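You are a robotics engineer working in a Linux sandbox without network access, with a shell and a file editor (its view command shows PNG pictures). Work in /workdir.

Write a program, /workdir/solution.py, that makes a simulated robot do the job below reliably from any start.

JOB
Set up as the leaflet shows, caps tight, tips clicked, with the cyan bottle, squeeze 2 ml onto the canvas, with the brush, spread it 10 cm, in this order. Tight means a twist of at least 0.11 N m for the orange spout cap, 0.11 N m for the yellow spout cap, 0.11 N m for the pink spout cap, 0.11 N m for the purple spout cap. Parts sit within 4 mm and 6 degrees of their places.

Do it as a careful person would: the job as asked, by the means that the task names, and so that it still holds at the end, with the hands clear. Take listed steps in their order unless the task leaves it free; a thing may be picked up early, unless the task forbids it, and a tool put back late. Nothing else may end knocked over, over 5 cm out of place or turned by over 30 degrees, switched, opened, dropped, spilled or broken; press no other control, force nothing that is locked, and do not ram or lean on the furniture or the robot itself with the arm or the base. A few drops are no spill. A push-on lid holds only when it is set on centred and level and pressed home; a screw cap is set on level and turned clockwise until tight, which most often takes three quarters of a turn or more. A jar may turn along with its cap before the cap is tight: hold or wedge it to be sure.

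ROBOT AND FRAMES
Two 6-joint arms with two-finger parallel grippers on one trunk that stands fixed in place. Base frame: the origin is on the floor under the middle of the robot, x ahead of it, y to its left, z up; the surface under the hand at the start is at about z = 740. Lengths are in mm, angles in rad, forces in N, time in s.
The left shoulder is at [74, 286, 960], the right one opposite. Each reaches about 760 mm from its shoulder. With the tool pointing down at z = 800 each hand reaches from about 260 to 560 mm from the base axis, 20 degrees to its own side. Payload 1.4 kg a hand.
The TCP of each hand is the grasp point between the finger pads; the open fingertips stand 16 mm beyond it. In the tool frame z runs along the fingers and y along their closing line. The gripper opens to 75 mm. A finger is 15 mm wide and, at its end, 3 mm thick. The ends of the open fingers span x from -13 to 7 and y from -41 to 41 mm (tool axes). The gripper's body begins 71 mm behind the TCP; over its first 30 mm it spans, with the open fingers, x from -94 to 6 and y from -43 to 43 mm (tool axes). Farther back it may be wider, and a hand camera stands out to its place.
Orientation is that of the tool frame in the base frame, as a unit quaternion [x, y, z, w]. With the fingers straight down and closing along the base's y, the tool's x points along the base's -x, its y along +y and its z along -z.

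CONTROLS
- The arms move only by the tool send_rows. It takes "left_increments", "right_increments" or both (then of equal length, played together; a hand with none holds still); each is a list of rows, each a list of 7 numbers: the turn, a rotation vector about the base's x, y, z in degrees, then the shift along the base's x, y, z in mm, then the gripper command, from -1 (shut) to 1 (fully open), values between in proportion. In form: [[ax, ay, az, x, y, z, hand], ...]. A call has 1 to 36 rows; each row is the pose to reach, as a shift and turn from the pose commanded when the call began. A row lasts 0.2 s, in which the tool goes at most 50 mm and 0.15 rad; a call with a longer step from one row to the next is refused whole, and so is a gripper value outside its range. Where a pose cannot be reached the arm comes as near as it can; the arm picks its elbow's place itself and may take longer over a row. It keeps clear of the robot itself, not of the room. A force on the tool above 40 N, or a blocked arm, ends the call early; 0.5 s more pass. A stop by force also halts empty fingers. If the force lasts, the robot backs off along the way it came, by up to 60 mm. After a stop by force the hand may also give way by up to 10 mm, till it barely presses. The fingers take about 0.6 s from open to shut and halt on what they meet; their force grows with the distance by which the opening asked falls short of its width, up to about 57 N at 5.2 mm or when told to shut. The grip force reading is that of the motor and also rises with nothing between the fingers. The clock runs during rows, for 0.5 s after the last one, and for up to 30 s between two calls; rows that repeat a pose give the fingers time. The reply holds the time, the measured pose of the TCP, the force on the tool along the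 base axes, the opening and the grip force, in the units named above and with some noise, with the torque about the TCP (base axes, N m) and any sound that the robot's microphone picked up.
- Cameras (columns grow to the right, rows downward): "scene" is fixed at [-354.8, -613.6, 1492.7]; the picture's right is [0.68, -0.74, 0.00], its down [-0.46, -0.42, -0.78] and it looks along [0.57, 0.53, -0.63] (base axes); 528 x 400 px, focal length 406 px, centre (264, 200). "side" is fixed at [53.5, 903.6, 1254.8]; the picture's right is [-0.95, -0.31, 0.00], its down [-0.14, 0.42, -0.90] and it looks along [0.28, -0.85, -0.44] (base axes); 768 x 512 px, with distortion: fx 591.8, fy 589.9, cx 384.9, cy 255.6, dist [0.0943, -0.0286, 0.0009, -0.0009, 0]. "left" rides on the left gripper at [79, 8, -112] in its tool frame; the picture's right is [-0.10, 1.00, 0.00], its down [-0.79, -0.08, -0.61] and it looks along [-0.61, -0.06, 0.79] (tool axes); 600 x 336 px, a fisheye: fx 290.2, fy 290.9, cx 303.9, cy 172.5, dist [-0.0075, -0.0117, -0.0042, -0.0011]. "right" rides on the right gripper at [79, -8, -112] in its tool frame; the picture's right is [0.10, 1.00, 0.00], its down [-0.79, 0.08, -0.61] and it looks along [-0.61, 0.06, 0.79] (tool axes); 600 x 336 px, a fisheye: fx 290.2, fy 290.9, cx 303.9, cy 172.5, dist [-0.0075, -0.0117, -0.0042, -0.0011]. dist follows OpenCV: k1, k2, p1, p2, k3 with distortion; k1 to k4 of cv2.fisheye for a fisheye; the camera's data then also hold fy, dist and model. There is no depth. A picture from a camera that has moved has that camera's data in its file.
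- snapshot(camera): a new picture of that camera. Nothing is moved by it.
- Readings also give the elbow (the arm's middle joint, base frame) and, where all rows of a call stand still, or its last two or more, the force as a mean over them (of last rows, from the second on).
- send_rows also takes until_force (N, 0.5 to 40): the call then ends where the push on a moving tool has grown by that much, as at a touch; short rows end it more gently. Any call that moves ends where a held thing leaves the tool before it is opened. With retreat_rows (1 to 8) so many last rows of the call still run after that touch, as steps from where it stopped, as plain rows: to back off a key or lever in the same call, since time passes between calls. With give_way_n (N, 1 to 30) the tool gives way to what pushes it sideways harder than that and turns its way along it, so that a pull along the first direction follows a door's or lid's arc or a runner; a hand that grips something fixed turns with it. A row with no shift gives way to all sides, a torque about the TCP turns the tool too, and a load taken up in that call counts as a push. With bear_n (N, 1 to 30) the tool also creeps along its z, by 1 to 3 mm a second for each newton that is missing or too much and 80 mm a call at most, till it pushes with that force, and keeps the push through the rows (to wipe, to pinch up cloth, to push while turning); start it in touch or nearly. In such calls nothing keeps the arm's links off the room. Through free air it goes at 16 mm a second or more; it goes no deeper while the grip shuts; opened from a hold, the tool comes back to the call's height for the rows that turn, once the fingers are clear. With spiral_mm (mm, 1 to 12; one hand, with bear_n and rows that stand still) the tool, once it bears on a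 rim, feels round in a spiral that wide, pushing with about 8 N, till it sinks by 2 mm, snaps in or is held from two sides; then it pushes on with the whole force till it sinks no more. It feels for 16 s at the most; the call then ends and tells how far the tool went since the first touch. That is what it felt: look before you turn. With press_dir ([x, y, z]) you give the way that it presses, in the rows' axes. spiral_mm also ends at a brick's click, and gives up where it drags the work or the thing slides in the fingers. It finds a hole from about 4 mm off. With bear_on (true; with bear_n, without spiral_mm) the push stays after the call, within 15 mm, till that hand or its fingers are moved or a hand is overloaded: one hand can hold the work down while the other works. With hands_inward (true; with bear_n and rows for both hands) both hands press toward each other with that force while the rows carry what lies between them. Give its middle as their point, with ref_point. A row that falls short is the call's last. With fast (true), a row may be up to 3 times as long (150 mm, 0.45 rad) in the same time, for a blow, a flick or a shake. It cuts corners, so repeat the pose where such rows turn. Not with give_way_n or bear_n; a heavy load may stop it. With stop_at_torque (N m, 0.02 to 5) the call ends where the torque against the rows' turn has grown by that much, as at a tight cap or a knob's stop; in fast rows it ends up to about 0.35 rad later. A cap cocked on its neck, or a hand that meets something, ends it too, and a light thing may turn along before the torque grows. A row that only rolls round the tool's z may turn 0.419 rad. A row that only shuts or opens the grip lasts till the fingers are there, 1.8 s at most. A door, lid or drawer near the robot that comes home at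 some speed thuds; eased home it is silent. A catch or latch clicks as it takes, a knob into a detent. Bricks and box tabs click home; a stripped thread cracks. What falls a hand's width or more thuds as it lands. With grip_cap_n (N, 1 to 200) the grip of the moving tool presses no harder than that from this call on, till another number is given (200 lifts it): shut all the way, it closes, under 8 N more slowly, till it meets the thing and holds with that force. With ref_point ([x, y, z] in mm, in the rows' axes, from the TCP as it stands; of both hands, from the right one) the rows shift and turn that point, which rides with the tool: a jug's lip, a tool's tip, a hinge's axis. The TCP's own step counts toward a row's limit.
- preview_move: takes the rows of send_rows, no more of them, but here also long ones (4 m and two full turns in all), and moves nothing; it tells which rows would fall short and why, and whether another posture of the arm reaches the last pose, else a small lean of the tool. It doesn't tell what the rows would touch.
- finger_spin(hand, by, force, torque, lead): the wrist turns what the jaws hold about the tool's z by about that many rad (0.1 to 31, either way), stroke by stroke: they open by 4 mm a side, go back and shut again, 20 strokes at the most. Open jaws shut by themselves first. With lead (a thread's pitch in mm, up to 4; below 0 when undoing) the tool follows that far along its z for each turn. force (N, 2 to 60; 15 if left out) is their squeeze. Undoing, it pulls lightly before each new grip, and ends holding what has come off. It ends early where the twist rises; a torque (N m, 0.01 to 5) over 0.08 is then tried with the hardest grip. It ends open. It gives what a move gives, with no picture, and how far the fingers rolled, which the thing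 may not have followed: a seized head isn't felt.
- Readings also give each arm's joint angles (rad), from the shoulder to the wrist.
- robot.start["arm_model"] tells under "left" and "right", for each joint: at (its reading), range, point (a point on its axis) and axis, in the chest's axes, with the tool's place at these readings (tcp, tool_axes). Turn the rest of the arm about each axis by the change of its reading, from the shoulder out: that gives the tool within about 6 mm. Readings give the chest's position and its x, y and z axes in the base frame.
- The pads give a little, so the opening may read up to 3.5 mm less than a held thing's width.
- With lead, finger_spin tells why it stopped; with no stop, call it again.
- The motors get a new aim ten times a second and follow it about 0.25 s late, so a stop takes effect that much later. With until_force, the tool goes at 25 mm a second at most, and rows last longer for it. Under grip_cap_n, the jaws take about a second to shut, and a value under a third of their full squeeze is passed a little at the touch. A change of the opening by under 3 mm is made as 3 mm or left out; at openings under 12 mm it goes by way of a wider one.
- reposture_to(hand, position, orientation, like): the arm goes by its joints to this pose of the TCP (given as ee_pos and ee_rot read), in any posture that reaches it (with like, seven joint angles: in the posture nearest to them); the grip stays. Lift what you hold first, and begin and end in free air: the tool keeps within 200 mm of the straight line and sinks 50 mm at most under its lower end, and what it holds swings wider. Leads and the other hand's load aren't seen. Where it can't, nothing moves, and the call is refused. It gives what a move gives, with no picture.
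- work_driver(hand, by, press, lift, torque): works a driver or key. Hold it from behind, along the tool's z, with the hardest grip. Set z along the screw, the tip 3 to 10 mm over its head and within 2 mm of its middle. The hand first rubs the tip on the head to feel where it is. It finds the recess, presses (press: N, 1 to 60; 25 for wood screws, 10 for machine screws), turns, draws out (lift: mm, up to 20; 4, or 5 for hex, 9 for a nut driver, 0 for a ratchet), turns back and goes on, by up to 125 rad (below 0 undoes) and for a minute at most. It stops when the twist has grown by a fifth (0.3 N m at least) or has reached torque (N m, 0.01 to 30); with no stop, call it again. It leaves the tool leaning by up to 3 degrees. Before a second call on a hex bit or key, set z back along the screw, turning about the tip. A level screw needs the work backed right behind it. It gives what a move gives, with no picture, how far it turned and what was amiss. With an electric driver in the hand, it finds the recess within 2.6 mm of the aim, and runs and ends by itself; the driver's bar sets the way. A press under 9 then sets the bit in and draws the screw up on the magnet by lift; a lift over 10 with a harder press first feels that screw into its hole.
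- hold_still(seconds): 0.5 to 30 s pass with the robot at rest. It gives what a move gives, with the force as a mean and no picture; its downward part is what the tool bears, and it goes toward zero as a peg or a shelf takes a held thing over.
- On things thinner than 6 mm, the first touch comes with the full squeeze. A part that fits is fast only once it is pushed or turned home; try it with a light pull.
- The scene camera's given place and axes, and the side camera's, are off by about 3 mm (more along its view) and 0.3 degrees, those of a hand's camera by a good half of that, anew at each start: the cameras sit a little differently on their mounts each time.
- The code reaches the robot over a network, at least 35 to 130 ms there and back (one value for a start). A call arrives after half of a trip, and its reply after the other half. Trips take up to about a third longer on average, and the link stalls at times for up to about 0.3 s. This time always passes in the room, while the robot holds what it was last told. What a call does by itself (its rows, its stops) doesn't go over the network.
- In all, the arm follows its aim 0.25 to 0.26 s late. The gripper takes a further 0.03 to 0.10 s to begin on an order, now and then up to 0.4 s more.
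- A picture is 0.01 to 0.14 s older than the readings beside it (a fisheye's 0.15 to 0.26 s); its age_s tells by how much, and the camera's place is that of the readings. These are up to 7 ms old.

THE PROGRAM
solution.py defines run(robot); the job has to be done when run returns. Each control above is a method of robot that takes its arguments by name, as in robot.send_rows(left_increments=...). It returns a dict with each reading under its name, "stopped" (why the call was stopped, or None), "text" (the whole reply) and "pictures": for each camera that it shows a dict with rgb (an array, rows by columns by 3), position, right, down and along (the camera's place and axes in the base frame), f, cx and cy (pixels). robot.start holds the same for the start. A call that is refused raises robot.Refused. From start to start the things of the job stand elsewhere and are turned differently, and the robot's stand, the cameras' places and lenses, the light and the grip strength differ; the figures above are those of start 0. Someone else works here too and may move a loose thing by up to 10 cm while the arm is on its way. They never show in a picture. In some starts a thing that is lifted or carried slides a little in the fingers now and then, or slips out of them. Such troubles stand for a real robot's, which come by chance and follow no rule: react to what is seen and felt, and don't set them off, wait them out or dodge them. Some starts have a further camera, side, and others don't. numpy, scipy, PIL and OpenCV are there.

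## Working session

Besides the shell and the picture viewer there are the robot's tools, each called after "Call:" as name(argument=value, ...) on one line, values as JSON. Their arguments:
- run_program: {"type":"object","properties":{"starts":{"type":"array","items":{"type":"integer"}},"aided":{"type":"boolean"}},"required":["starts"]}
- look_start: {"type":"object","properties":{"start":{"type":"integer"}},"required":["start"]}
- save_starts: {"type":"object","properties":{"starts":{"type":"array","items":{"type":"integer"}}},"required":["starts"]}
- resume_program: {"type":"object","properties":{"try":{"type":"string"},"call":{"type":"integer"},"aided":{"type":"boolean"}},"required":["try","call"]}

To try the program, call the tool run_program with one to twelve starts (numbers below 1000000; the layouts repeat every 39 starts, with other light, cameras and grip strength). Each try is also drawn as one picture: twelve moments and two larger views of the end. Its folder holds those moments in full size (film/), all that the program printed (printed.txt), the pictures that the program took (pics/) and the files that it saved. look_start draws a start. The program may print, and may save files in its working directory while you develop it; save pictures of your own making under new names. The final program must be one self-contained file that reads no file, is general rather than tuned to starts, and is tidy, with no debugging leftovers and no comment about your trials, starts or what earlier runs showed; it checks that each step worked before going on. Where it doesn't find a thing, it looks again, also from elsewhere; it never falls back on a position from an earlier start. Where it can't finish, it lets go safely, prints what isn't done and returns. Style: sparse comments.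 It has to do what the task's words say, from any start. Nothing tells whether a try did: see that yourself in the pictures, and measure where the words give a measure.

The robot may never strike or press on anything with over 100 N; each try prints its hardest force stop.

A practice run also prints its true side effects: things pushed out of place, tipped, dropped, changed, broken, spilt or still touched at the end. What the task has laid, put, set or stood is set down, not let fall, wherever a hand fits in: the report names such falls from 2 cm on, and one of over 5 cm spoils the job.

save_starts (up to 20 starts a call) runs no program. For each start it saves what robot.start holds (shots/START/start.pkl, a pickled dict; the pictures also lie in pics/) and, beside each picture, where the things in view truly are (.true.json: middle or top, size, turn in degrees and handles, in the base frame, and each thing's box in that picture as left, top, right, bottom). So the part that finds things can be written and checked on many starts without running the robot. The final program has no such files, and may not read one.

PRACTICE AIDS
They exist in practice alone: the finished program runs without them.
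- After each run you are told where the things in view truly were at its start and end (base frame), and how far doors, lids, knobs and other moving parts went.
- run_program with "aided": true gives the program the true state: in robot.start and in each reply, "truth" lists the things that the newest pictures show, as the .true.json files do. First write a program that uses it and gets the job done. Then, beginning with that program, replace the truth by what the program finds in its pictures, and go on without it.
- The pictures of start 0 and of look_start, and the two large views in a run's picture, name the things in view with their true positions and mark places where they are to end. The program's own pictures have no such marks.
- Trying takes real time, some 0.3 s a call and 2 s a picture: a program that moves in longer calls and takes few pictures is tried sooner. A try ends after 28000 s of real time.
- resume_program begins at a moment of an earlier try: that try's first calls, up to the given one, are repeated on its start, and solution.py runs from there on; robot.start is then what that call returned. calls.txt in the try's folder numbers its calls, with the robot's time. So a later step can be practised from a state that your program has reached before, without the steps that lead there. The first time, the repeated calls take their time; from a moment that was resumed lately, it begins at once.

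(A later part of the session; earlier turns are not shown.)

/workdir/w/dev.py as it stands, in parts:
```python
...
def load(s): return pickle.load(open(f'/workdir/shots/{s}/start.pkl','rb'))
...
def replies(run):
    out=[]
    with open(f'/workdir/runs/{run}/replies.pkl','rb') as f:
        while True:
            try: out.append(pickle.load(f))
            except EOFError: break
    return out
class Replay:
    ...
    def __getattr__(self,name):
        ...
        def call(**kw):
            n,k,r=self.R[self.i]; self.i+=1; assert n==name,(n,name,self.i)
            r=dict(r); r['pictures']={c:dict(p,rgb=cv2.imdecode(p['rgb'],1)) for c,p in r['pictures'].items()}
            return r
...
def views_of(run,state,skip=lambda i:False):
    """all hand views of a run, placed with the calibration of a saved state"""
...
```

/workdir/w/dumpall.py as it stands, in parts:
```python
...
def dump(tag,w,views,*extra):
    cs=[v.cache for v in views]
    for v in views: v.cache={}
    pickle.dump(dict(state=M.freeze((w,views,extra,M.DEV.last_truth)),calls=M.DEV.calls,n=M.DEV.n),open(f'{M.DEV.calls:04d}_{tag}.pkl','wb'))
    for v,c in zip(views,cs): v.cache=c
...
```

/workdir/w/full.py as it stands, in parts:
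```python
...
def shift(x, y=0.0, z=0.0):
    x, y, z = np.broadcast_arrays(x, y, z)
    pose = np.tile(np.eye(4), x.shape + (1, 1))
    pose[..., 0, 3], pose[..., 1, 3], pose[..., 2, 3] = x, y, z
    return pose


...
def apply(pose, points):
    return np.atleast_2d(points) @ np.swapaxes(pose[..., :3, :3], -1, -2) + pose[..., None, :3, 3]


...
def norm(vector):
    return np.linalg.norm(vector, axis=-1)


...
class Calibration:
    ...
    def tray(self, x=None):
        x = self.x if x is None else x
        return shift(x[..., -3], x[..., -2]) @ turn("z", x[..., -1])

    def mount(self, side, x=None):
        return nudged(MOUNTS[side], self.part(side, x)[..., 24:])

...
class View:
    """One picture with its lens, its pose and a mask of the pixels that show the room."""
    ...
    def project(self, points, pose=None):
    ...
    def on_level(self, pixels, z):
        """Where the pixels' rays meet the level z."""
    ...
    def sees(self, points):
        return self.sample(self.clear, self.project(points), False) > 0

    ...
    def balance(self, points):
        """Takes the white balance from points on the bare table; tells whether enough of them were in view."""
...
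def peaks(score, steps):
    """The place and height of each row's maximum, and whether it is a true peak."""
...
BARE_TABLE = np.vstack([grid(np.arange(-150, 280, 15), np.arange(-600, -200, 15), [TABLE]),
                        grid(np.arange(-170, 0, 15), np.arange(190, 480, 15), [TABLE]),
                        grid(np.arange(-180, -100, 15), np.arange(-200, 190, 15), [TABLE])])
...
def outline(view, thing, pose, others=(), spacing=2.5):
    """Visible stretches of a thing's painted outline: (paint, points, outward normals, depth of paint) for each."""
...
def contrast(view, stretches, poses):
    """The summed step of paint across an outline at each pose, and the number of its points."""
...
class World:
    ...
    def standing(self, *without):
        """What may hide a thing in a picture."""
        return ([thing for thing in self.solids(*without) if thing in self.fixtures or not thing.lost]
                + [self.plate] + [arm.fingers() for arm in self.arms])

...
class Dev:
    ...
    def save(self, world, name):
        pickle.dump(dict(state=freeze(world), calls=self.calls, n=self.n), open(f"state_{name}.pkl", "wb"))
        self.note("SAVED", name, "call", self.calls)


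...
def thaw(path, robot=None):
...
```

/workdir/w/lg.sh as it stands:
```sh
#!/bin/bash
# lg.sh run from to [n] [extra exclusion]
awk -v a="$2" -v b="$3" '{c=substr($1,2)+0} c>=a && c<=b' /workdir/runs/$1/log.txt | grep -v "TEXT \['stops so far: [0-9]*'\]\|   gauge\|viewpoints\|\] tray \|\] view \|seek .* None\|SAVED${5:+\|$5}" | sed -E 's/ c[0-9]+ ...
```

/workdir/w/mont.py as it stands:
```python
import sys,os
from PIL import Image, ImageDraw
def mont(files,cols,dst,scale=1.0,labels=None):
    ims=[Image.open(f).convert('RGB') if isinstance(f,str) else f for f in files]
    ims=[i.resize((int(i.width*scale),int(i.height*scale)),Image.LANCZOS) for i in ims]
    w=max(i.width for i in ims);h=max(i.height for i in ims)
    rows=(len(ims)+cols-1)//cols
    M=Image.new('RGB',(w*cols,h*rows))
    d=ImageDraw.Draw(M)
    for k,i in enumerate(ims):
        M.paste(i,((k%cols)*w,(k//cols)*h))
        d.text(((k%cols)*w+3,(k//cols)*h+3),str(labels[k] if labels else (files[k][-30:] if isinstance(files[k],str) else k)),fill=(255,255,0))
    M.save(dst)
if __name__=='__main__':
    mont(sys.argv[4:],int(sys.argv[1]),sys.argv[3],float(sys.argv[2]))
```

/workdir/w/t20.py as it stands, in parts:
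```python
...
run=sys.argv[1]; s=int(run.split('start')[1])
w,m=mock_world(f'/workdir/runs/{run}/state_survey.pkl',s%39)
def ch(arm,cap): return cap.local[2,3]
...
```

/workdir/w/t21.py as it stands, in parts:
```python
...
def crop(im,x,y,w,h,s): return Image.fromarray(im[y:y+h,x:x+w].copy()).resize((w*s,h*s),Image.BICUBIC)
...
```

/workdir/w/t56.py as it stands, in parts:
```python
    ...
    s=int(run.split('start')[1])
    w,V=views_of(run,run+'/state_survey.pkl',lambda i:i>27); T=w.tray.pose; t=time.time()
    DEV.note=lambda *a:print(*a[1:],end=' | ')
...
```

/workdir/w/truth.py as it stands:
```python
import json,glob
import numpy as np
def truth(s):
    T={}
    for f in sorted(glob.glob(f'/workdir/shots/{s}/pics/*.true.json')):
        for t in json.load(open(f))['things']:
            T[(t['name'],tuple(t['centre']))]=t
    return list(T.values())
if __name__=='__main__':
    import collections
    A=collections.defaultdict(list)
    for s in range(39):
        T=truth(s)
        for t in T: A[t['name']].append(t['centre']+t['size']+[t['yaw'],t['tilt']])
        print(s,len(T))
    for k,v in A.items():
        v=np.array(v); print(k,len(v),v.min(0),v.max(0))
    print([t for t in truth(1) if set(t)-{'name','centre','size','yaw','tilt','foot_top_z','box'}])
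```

View /tmp/a.png

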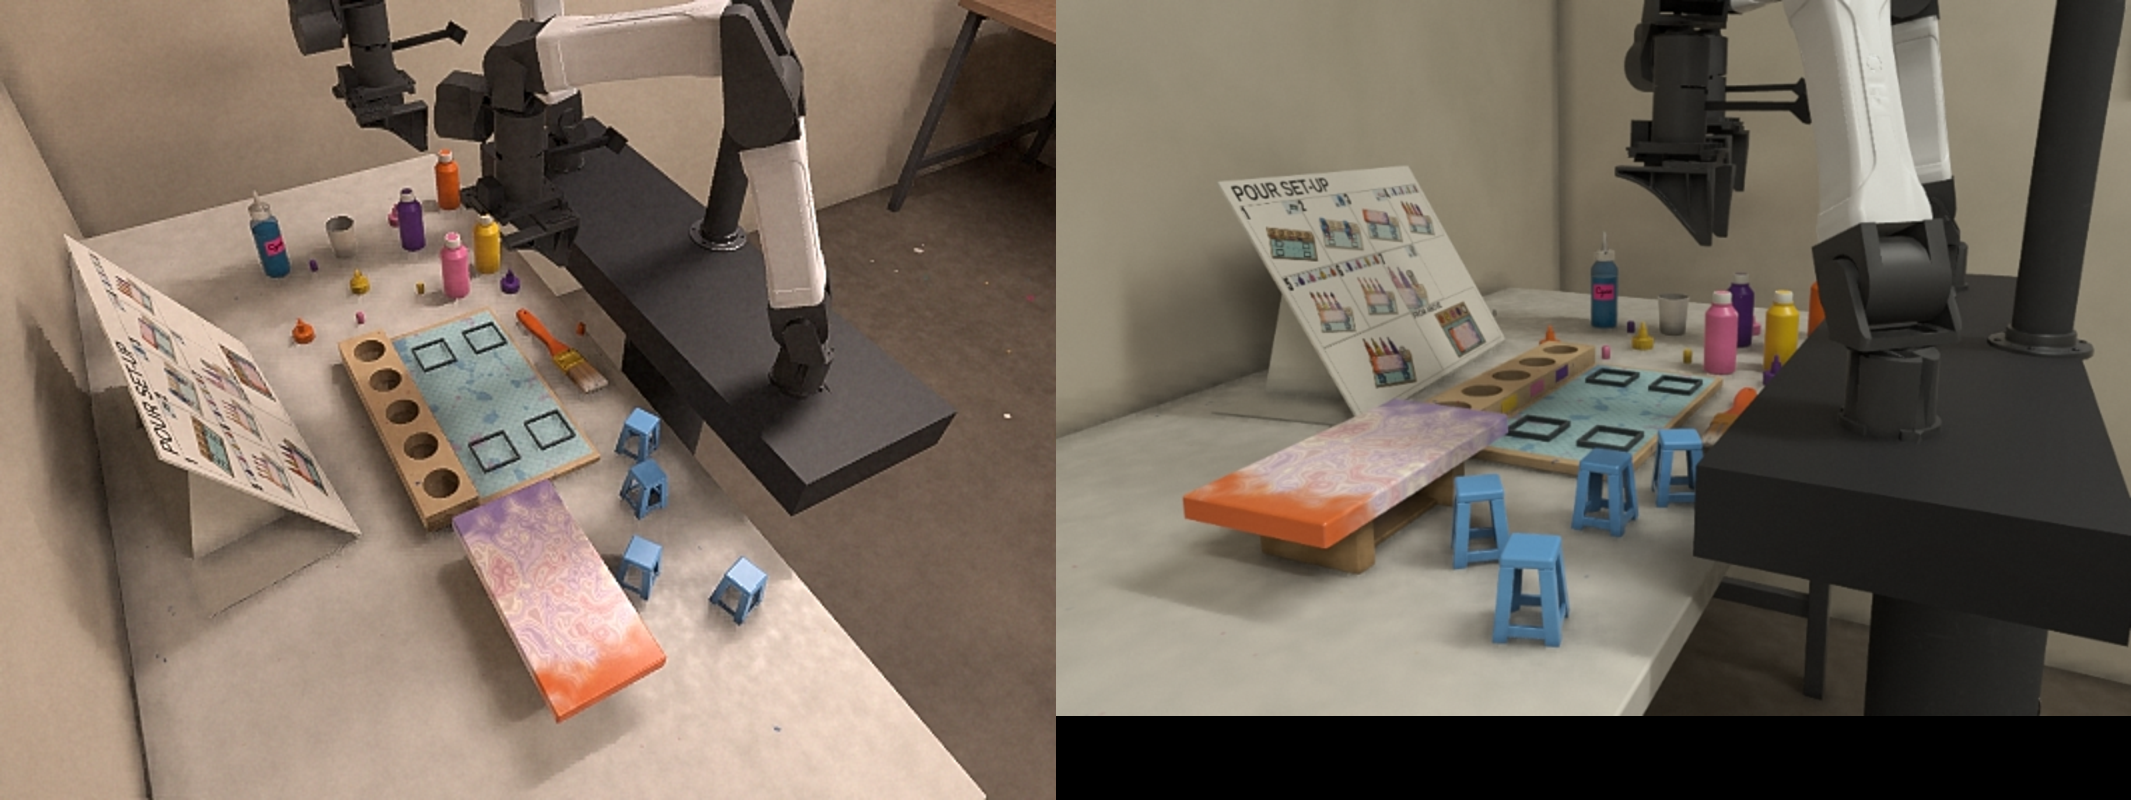

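```bash
cd /workdir/w; grep "purple cap\|viewpoints" ../runs/026_start22/log.txt | cut -c1-150 | head -40; cat > t57.py <<'E'
from dev import *
run='026_start22'; w,V=views_of(run,run+'/state_survey.pkl')
w2=thaw(f'/workdir/runs/{run}/state_survey.pkl'); S=View(replies(run)[0][2]['pictures']['scene']); S.balance(apply(w.tray.pose,BARE_TABLE))
p=S.on_level(np.array([[510/2,283/2]]),750)[0]; print(p)
ims=[]
for v in V:
    px=v.project(p[None])[0]
    if v.sees(p[None])[0]:
        im=Image.fromarray(v.rgb).crop((int(px[0])-50,int(px[1])-50,int(px[0])+50,int(px[1])+50)).resize((200,200),Image.BICUBIC); ImageDraw.Draw(im).text((2,2),f'{v.call} {v.side[0]} {norm(p-v.eye):.0f}',fill='yellow'); ims.append(im)
W=Image.new('RGB',(200*7,200*((len(ims)+6)//7)))
for i,im in enumerate(ims): W.paste(im,(200*(i%7),200*(i//7)))
W.save('/tmp/a.png')
E
python t57.py
```

```text
[26 t49 c44] seek purple cap None
[26 t49 c49]    viewpoints right False 400 400 [6.75 6.86 6.92] [ 0.06  0.14 -0.99] 338.14
[28 t82 c49] seek purple cap None
[28 t82 c49] seek purple cap None
[28 t82 c49]    viewpoints right False 400 400 [4.9  4.91 5.95] [ 0.09  0.08 -0.99] 336.40
[29 t82 c49] seek purple cap None
[29 t82 c49] seek purple cap None
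[29 t82 c49]    viewpoints right False 400 400 [6.13 6.26 6.55] [ 0.19  0.23 -0.96] 338.12
[31 t85 c50] seek purple cap None
[31 t85 c50] seek purple cap None
[31 t85 c50]    viewpoints right False 400 400 [6.84 7.23 7.26] [-0.01 -0.03 -1.  ] 378.64
[33 t88 c50] seek purple cap None
[33 t88 c50] seek purple cap None
[33 t88 c50]    viewpoints right False 400 400 [6.65 6.67 6.75] [ 0.28  0.05 -0.96] 372.05
[35 t90 c50] seek purple cap None
[35 t90 c50] seek purple cap None
[35 t90 c50]    viewpoints right False 400 400 [6.39 6.76 6.83] [ 0.02 -0.1  -0.99] 337.24
[37 t94 c51] seek purple cap None
[37 t94 c51] seek purple cap None
[37 t94 c51]    viewpoints right False 400 400 [5.52 5.57 5.75] [ 0.26 -0.08 -0.96] 347.79
[39 t97 c51] seek purple cap None
[39 t97 c51] seek purple cap None
[39 t97 c51]    viewpoints right False 400 400 [6.66 6.84 6.95] [ 0.36  0.18 -0.92] 351.06
[41 t100 c51] seek purple cap None
[41 t100 c51] seek purple cap None
[41 t100 c51]    viewpoints right False 400 399 [5.56 5.65 5.7 ] [ 0.2  -0.13 -0.97] 331.45
[43 t104 c52] seek purple cap None
[43 t104 c52] seek purple cap None
[43 t104 c52]    viewpoints right False 400 399 [5.76 6.03 6.06] [ 0.39  0.1  -0.92] 346.52
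[45 t108 c52] seek purple cap None
[45 t108 c52] seek purple cap None
[45 t108 c52]    viewpoints right False 400 400 [10.96 11.03 11.08] [ 0.17  0.45 -0.88] 369.10
[47 t111 c52] seek purple cap None
[47 t111 c52] seek purple cap None
[47 t111 c52]    viewpoints right False 305 304 [6.56 6.58 6.71] [ 0.1  -0.07 -0.99] 329.31
[49 t115 c53] seek purple cap None
[49 t115 c53] seek purple cap None
[49 t115 c53] purple cap None
[ 233.59 -177.4   750.  ]
```

View /tmp/a.png

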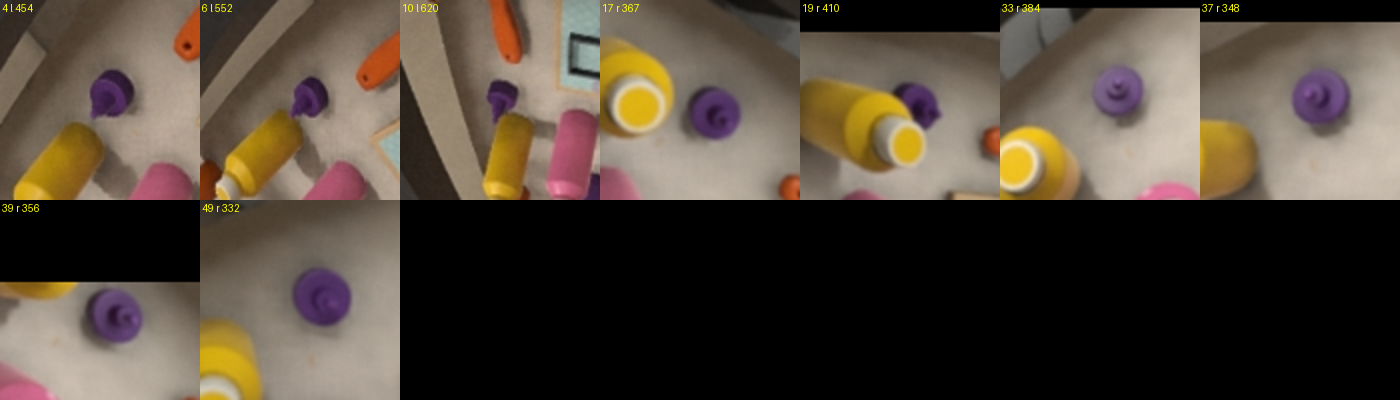

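```bash
cd /workdir/w; ./lg.sh 025_start14 70 82 22 "refit\|own?\|both?"; python - <<'E'
import pickle,numpy as np
with open('/workdir/runs/025_start14/replies.pkl','rb') as f:
    for i in range(83):
        n,k,r=pickle.load(f)
        if i>=72:
            T=[t for t in r.get('truth') or [] if 'stool' in t['name'] and t['centre'][1]<0 and t['centre'][0]<480 or 'stool' in t['name'] and t['centre'][2]>790]
            print(i,n,k.get('camera',''),r['t'],r.get('left_ee_pos'),r.get('left_finger_gap'),[(t['centre'],t.get('tilt')) for t in T],[l for l in r['text'].splitlines() if 'heard' in l or 'stopped' in l])
E
./lg.sh 025_start18 575 580 12; ./lg.sh 025_start21 224 232 20 "refit"
```

```text
[70 t176] sent l miss [0.6 0.4 1.2] gap 50.20 gf 0.10 
[70 t176] settle [ 0.63 0.43 1.22 -1.58 -0.94 0.18]
[71 t178] sent l miss [-0.5 -0.3 -3. ] gap 50.20 gf 0.10 
[71 t178] at grasp [-0.6 -0.36 -0.94] | TRUE [445.0, 292.0, 770.0] yaw 169.0 tilt 0 [455.26 287.13 739.94]
[72 t179] sent l miss [-0.7 0.2 -2.6] gap 35.50 gf 22.20 {'grip_cap_n': 25.0} 
[73 t179] seen [ 1.3 1.08 -0.34 -0.05 4.09 0.03]
[74 t181] sent l miss [ 1. -0.2 2.9] gap 35.50 gf 22.40 
[75 t185] sent r miss [-2.3 -1. 0.5] gap 9.30 gf 0.00 
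[76 t192] sent l miss [-0.7 0.3 -4.1] gap 35.50 gf 22.90 
[77 t196] sent r miss [-1. 1. -2.5] gap 9.30 gf 0.00 
[79 t196] measured riser ((0.82), (162.0)) [440.16 -58.93 785.22] lean 0.50 | TRUE [438.0, -54.0, 816.0] yaw 180.0 tilt 1
[80 t200] sent l miss [ 0.3 2.2 -5.3] gap 0.00 gf 0.10 stopped in row 6 (left hand): the held thing left the tool; the commanded pose is now the measured one
[81 t202] sent l miss [ 0.5 -0.1 -0. ] gap 0.00 gf 0.00 
[81 t202] TROUBLE the riser slipped from the fingers
[82 t207] sent l miss [-2.4 -0.6 0.8] gap 0.00 gf 0.00 
72 send_rows  179.1 [441.8, 294.9, 792.4] 35.5 [] []
[575 t1345] sent r miss [-112.3 -164.3 -54.4] gap 44.00 gf 3.40 
[576 t1350] sent r miss [ 1.9 -0.9 2.3] gap 43.70 gf 2.60 
[577 t1350] own? cyan bottle 4.93 [-1.04 0.06 1.21 -0.47 -3.28 0.57] [0.36 1.38 0.56 1.51 0.38 0.3 ] 
[577 t1350] both? cyan bottle 0.00 [-0.51 -0.11 -1.39 -0.16 -3.33 0.19] 
[577 t1350] measured cyan bottle ((1.0), (46.0)) [ 318.73 -464.55 763.17] lean 0.63 
[578 t1354] sent r miss [ 1. 0.4 -0.1] gap 42.90 gf 5.80 stopped in row 11 (right hand): the held thing left the tool; the commanded pose is now the measured one
[579 t1356] sent r miss [ 0.9 0.5 -0. ] gap 42.90 gf 5.60 
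[580 t1357] sent r miss [-2.6 4.4 -7.8] gap 42.90 gf 5.10 
[580 t1357] down [ 2.31 -4.86 4.76 -1.56 -0.73 -0.82]
[224 t501] sent l miss [ 0.8 -1.9 -2.3] gap 9.90 gf 0.10 
[226 t501] own? purple bottle 1.66 [-1.39 0.65 1.9 -0.15 -1.62 0.16] [1.31 1.28 0.65 0.77 0.78 0.3 ] 
[226 t501] both? purple bottle 0.01 [ 2.72 0.89 0.2 0.09 0.78 -0.12] 
[226 t501] measured purple bottle ((0.97), (166.0)) [553.5 24.43 799.87] lean 1.29 | TRUE [554.0, 33.0, 855.0] yaw 30.0 tilt 1
[227 t506] sent r miss [1.5 0.5 3.1] gap 23.10 gf 25.80 
[227 t506] settle [ 1.49 0.55 3.12 2.23 -8.35 -0.64]
[229 t506] own? purple bottle 87.53 [-1.52 0.68 8.59 -0.21 -5.35 0.21] [1.49 1.46 0.69 0.92 0.93 0.3 ] SLID
[229 t506] both? purple bottle 0.01 [ 6.5 -0.46 -3.4 0.32 5.21 -0.36] 
[229 t506] measured purple bottle ((0.94), (158.0)) [558.85 24.03 775.38] lean 0.37 | TRUE [558.0, 32.0, 830.0] yaw 29.0 tilt 0
[229 t506] lined up [-0.92 -0.18 -7.96]
[230 t510] sent r miss [-0.1 -0.1 0.9] gap 23.10 gf 25.70 
[230 t510] entered 0 [ 0.04 0.11 10.68]
[231 t512] sent r miss [ 0.9 -0.6 -1.5] gap 23.10 gf 25.60 
[231 t512] down [-0.81 0.49 -1.33 -0.05 -0.08 0.17]
[232 t513] sent r miss [ 0.6 -0.3 -1.8] gap 36.00 gf 0.10 Traceback (most recent call last):
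  File "<stdin>", line 7, in <module>
KeyError: 't'
```

```bash
cd /workdir/w; cat /tmp/d1.txt /tmp/d2.txt | wc -l; ls /tmp/dump; ps aux | grep dumpall | head -3; cat > t58.py <<'E'
from dev import *
import sys,copy
os.chdir('/tmp/rp')
def curve(w,arm,thing,view,drops,own):
    view=copy.copy(view)
    if own: view.pose=arm.pose@w.calibration.mount(arm.side)
    side=arm.pose[:3,1]; down=np.array([0,0,-1.])+side*side[2]; down/=norm(down)
    others=w.standing(); out=[]
    for d in drops:
        pose=shift(*(d*down))@thing.pose
        tot,cnt=contrast(view,[(p,pt,n,min(dep,2.5)) for p,pt,n,dep in outline(view,thing,pose,others)],pose); out.append(tot/(cnt+3))
    return np.array(out)
rows=[]
for run in sys.argv[1:]:
    g=None
    for f in sorted(glob.glob(f'/tmp/dump/{run}/*.pkl')):
        tag=f.split('_')[-1][:-4]
        if tag not in('pickH','measure'): continue
        w,views,(arm,carrier,thing),T=thaw(f); thing=arm.held
        if thing.kind=='canvas': continue
        if tag=='pickH': g=arm.grasp
        thing.local=g; drops=np.arange(-16,16.1,1.0)
        c=curve(w,arm,thing,views[-1],drops,True)
        rows.append((run,int(f.split('/')[-1][:4]),tag,thing.kind,c))
pickle.dump(rows,open(f'/tmp/curves_{sys.argv[1]}.pkl','wb'))
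E
(python t58.py 025_start21 025_start13 025_start20 025_start22 & python t58.py 025_start17 025_start18 025_start26; wait)
```

```text
26
025_start13
025_start14
025_start16
025_start17
025_start18
025_start19
025_start20
025_start21
025_start22
025_start24
025_start25
025_start26
agent     9897  0.0  0.0   4320  2652 ?        S    10:38   0:00 grep dumpall
```

```bash
cd /workdir/w; (python t58.py 025_start16 025_start19 025_start14 & python t58.py 025_start24 025_start25; wait); cat > t59.py <<'E'
from dev import *
import collections
rows=sum([pickle.load(open(f,'rb')) for f in sorted(glob.glob('/tmp/curves_*.pkl'))],[])
D=np.arange(-16,16.1,1.0)
def peak(c,lo=-5,hi=15):
    m=(D>=lo)&(D<=hi); return peaks(c[m][None],D[m])[0][0]
st=collections.defaultdict(list)
for run,call,tag,kind,c in rows:
    if tag=='pickH': c0=c; p0=peak(c,-5,5); st[kind+' pick'].append(p0); continue
    p=peak(c); gain=c[(D>=-5)].max()-np.interp(p0,D,c)
    st[kind].append(p-p0); st[kind+' height'].append(c.max())
    if abs(p-p0)>2: print(run[4:],call,kind,'p0 %.1f p %.1f gain %.2f top %.2f/%.2f'%(p0,p,gain,c.max(),c0.max()))
for k,v in sorted(st.items()): print(k,len(v),np.percentile(v,[0,5,50,95,100]))
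E
python t59.py
```

```text
start16 62 riser p0 -1.8 p 1.1 gain 0.03 top 0.87/0.95
start16 101 riser p0 0.2 p 3.0 gain 0.07 top 0.72/0.91
start16 104 riser p0 0.2 p -2.2 gain 0.02 top 0.54/0.91
start16 1043 cup p0 -4.0 p 7.0 gain 0.00 top 0.00/0.00
start19 57 riser p0 -0.8 p 1.8 gain 0.09 top 0.92/0.93
start19 103 riser p0 -1.8 p 0.2 gain 0.03 top 0.93/0.94
start19 106 riser p0 -1.8 p 0.9 gain 0.05 top 0.88/0.94
start19 218 bottle p0 -0.1 p -2.2 gain 0.01 top 0.92/0.96
start19 237 bottle p0 -1.1 p 0.9 gain 0.01 top 0.96/0.95
start19 240 bottle p0 -1.1 p 0.9 gain 0.01 top 0.96/0.95
start19 679 squeeze bottle p0 1.8 p -2.0 gain 0.30 top 0.75/0.63
start14 37 riser p0 0.1 p 3.2 gain 0.26 top 0.83/0.90
start14 40 riser p0 0.1 p 3.2 gain 0.28 top 0.81/0.90
start17 37 riser p0 -0.8 p 1.9 gain 0.11 top 0.87/0.87
start17 40 riser p0 -0.8 p 1.9 gain 0.10 top 0.86/0.87
start17 236 riser p0 -0.1 p 1.9 gain 0.10 top 0.79/0.94
start17 241 riser p0 -0.1 p 2.2 gain 0.12 top 0.81/0.94
start17 891 squeeze bottle p0 1.1 p -1.8 gain 0.11 top 0.90/0.86
start17 931 brush p0 2.1 p 4.2 gain 0.16 top 0.83/0.95
start17 939 brush p0 2.1 p 4.1 gain 0.19 top 0.88/0.95
start18 60 riser p0 -0.2 p 1.8 gain 0.05 top 0.86/0.95
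start18 577 squeeze bottle p0 2.2 p -1.8 gain 0.23 top 0.84/0.94
start18 596 squeeze bottle p0 2.8 p -0.2 gain 0.29 top 0.89/0.94
start18 642 brush p0 1.1 p 3.2 gain 0.11 top 0.83/0.93
start26 40 riser p0 0.2 p 2.8 gain 0.12 top 0.84/0.95
start26 57 riser p0 0.2 p 2.8 gain 0.08 top 0.79/0.94
start26 60 riser p0 0.2 p 3.2 gain 0.09 top 0.74/0.94
start26 105 riser p0 -0.9 p 1.2 gain 0.13 top 0.80/0.75
start26 108 riser p0 -0.9 p 2.1 gain 0.12 top 0.75/0.75
start26 132 riser p0 -0.2 p 2.0 gain 0.04 top 0.83/0.84
start26 321 cap p0 -1.9 p -4.2 gain 0.03 top 0.87/0.95
start26 613 squeeze bottle p0 1.9 p -2.8 gain 0.30 top 0.78/0.92
start26 637 brush p0 -4.5 p -1.9 gain 0.04 top 0.84/0.93
start26 645 brush p0 -4.5 p -1.9 gain 0.04 top 0.84/0.93
start21 82 riser p0 1.1 p 3.2 gain 0.09 top 0.83/0.95
start21 229 bottle p0 3.8 p 8.2 gain 0.27 top 0.88/0.95
start21 591 squeeze bottle p0 1.2 p -2.8 gain 0.33 top 0.94/0.87
start21 621 brush p0 -2.1 p 3.9 gain 0.05 top 0.93/0.93
start21 639 brush p0 -2.1 p -4.5 gain 0.02 top 0.93/0.93
start13 99 riser p0 -0.2 p 2.2 gain 0.10 top 0.88/0.95
start13 102 riser p0 -0.2 p 3.0 gain 0.08 top 0.77/0.95
start13 515 tip p0 2.9 p 6.8 gain 0.12 top 0.83/0.82
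start20 227 riser p0 -1.8 p 1.8 gain 0.07 top 0.89/0.96
start20 334 bottle p0 0.8 p 4.0 gain 0.09 top 0.93/0.94
start20 337 bottle p0 0.8 p 4.1 gain 0.10 top 0.92/0.94
start20 340 bottle p0 0.8 p 4.0 gain 0.10 top 0.92/0.94
start20 343 bottle p0 0.8 p 4.1 gain 0.09 top 0.92/0.94
start20 925 brush p0 -4.5 p 1.0 gain 0.04 top 0.77/0.88
start20 934 brush p0 -4.5 p 2.2 gain 0.04 top 0.81/0.88
start22 59 riser p0 -1.0 p 2.8 gain 0.05 top 0.87/0.96
start22 101 riser p0 -1.1 p 1.1 gain 0.08 top 0.86/0.95
start22 191 bottle p0 -2.8 p -0.1 gain 0.00 top 0.96/0.96
start22 194 bottle p0 -2.8 p -0.1 gain 0.00 top 0.96/0.96
start22 215 bottle p0 2.9 p -0.8 gain 0.00 top 0.69/0.72
start22 736 squeeze bottle p0 1.9 p -0.8 gain 0.03 top 0.89/0.92
start22 750 squeeze bottle p0 1.9 p -0.2 gain 0.25 top 0.94/0.92
start22 773 brush p0 -3.1 p 0.0 gain 0.01 top 0.86/0.95
start24 747 squeeze bottle p0 2.0 p -2.8 gain 0.31 top 0.73/0.94
start25 106 riser p0 -0.9 p 1.9 gain 0.09 top 0.72/0.94
bottle 119 [-3.72 -1.05  0.03  2.62  4.49]
bottle height 119 [0.66 0.82 0.95 0.96 0.96]
bottle pick 48 [-3.77 -2.77 -0.02  2.01  3.75]
brush 24 [-2.42 -0.11  0.99  5.93  6.65]
brush height 24 [0.73 0.77 0.9  0.95 0.95]
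brush pick 8 [-4.5  -4.5  -1.12  2.12  2.13]
cap 154 [-2.33 -0.59  0.09  0.99  1.9 ]
cap height 154 [0.51 0.59 0.85 0.95 0.96]
cap pick 57 [-1.87 -1.04  0.82  2.04  2.25]
cup 24 [-1.53 -0.71  0.    0.08 11.04]
cup height 24 [0.   0.   0.03 0.78 0.83]
cup pick 10 [-4.   -4.    0.77  3.64  4.18]
riser 148 [-2.44 -0.01  1.15  2.87  3.73]
riser height 148 [0.47 0.52 0.86 0.94 0.95]
riser pick 58 [-3.08 -2.07 -0.21  1.25  2.78]
squeeze bottle 30 [-4.82 -4.38 -1.02  0.82  1.66]
squeeze bottle height 30 [0.6  0.66 0.91 0.94 0.94]
squeeze bottle pick 11 [0.22 0.63 1.86 2.47 2.75]
tip 277 [-0.98 -0.67  0.32  1.62  3.85]
tip height 277 [0.71 0.8  0.87 0.91 0.92]
tip pick 45 [-1.81 -0.64  0.79  2.76  2.9 ]
```

```bash
cd /workdir/w; cat > t60.py <<'E'
from dev import *
import sys
ims=[]
for run,calls in (('025_start13',(508,525)),('025_start20',(326,338)),('025_start26',(304,330))):
    for f in sorted(glob.glob(f'/tmp/dump/{run}/*.pkl')):
        tag=f.split('_')[-1][:-4]; c=int(f.split('/')[-1][:4])
        if tag not in('pickH','measure') or not calls[0]<=c<=calls[1]: continue
        w,views,(arm,carrier,thing),T=thaw(f); v=views[-1]
        im=Image.fromarray(v.rgb).crop((214,110,394,330)).rotate(180); ImageDraw.Draw(im).text((2,2),f'{run[9:]} {c} {tag}',fill='yellow'); ims.append(im)
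W=Image.new('RGB',(180*8,220*((len(ims)+7)//8)))
for i,im in enumerate(ims): W.paste(im,(180*(i%8),220*(i//8)))
W.save('/tmp/a.png')
E
python t60.py; ./lg.sh 025_start13 503 528 40 "refit\|both?\|sent"
```

```text
[503 t1147] seen [-0.49 0.65 6.76 0.01 14.99 -0.04]
[508 t1160] own? purple tip 3.11 [ 1.3 -0.08 -2.06 -0.02 -4.66 0.07] [2.8 1.2 1.28 1.29 3.39 0.3 ] 
[508 t1160] measured purple tip ((0.85), (43.0)) [562.93 -70.04 919.38] lean 0.63 
[509 t1165] settle [-1.22 1.59 -1.83 -3.82 -0.63 -0.49]
[511 t1165] own? purple tip 85.46 [ -3.35 0.12 0.81 0.06 -38.59 0.05] [2.63 1.15 1.57 1.3 3.46 0.3 ] SLID
[511 t1165] measured purple tip ((0.79), (47.0)) [567.26 -66.95 899.76] lean 34.09 
[511 t1165] lined up [-9.87 -4.32 3.91]
[511 t1165] TROUBLE a place is out of reach
[515 t1177] own? purple tip 18.10 [ 1.29 -0.18 -3.95 -0.13 -15.67 0.03] [0.23 1.64 2.94 2.73 0.56 0.3 ] 
[515 t1177] measured purple tip ((0.98), (30.0)) [ 269.58 -147.01 767.44] lean 0.24 
[516 t1181] settle [ 0.25 2.84 1.18 3.48 -6.54 0.47]
[517 t1182] down [-0.04 -0.5 3.19 -0.14 0.13 0.04]
[521 t1189] seek drip cup (0.68, array([ 533.17, -242.69, 740.02]))
[521 t1189] plan purple tip 2.41 right direct 37.00
[524 t1198] settle [ 0.69 0.2 0.37 -2.26 -5.73 0.41]
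[525 t1200] at grasp [-2.29 -0.54 0.45] [ 267.89 -139.35 740.13]
[528 t1203] TROUBLE the fingers missed the purple tipTraceback (most recent call last):
  File "/workdir/w/t60.py", line 6, in <module>
    tag=f.split('_')[-1][:-4]; c=int(f.split('/')[-1][:4])
                                 ~~~^^^^^^^^^^^^^^^^^^^^^^
ValueError: invalid literal for int() with base 10: 'repl'
```

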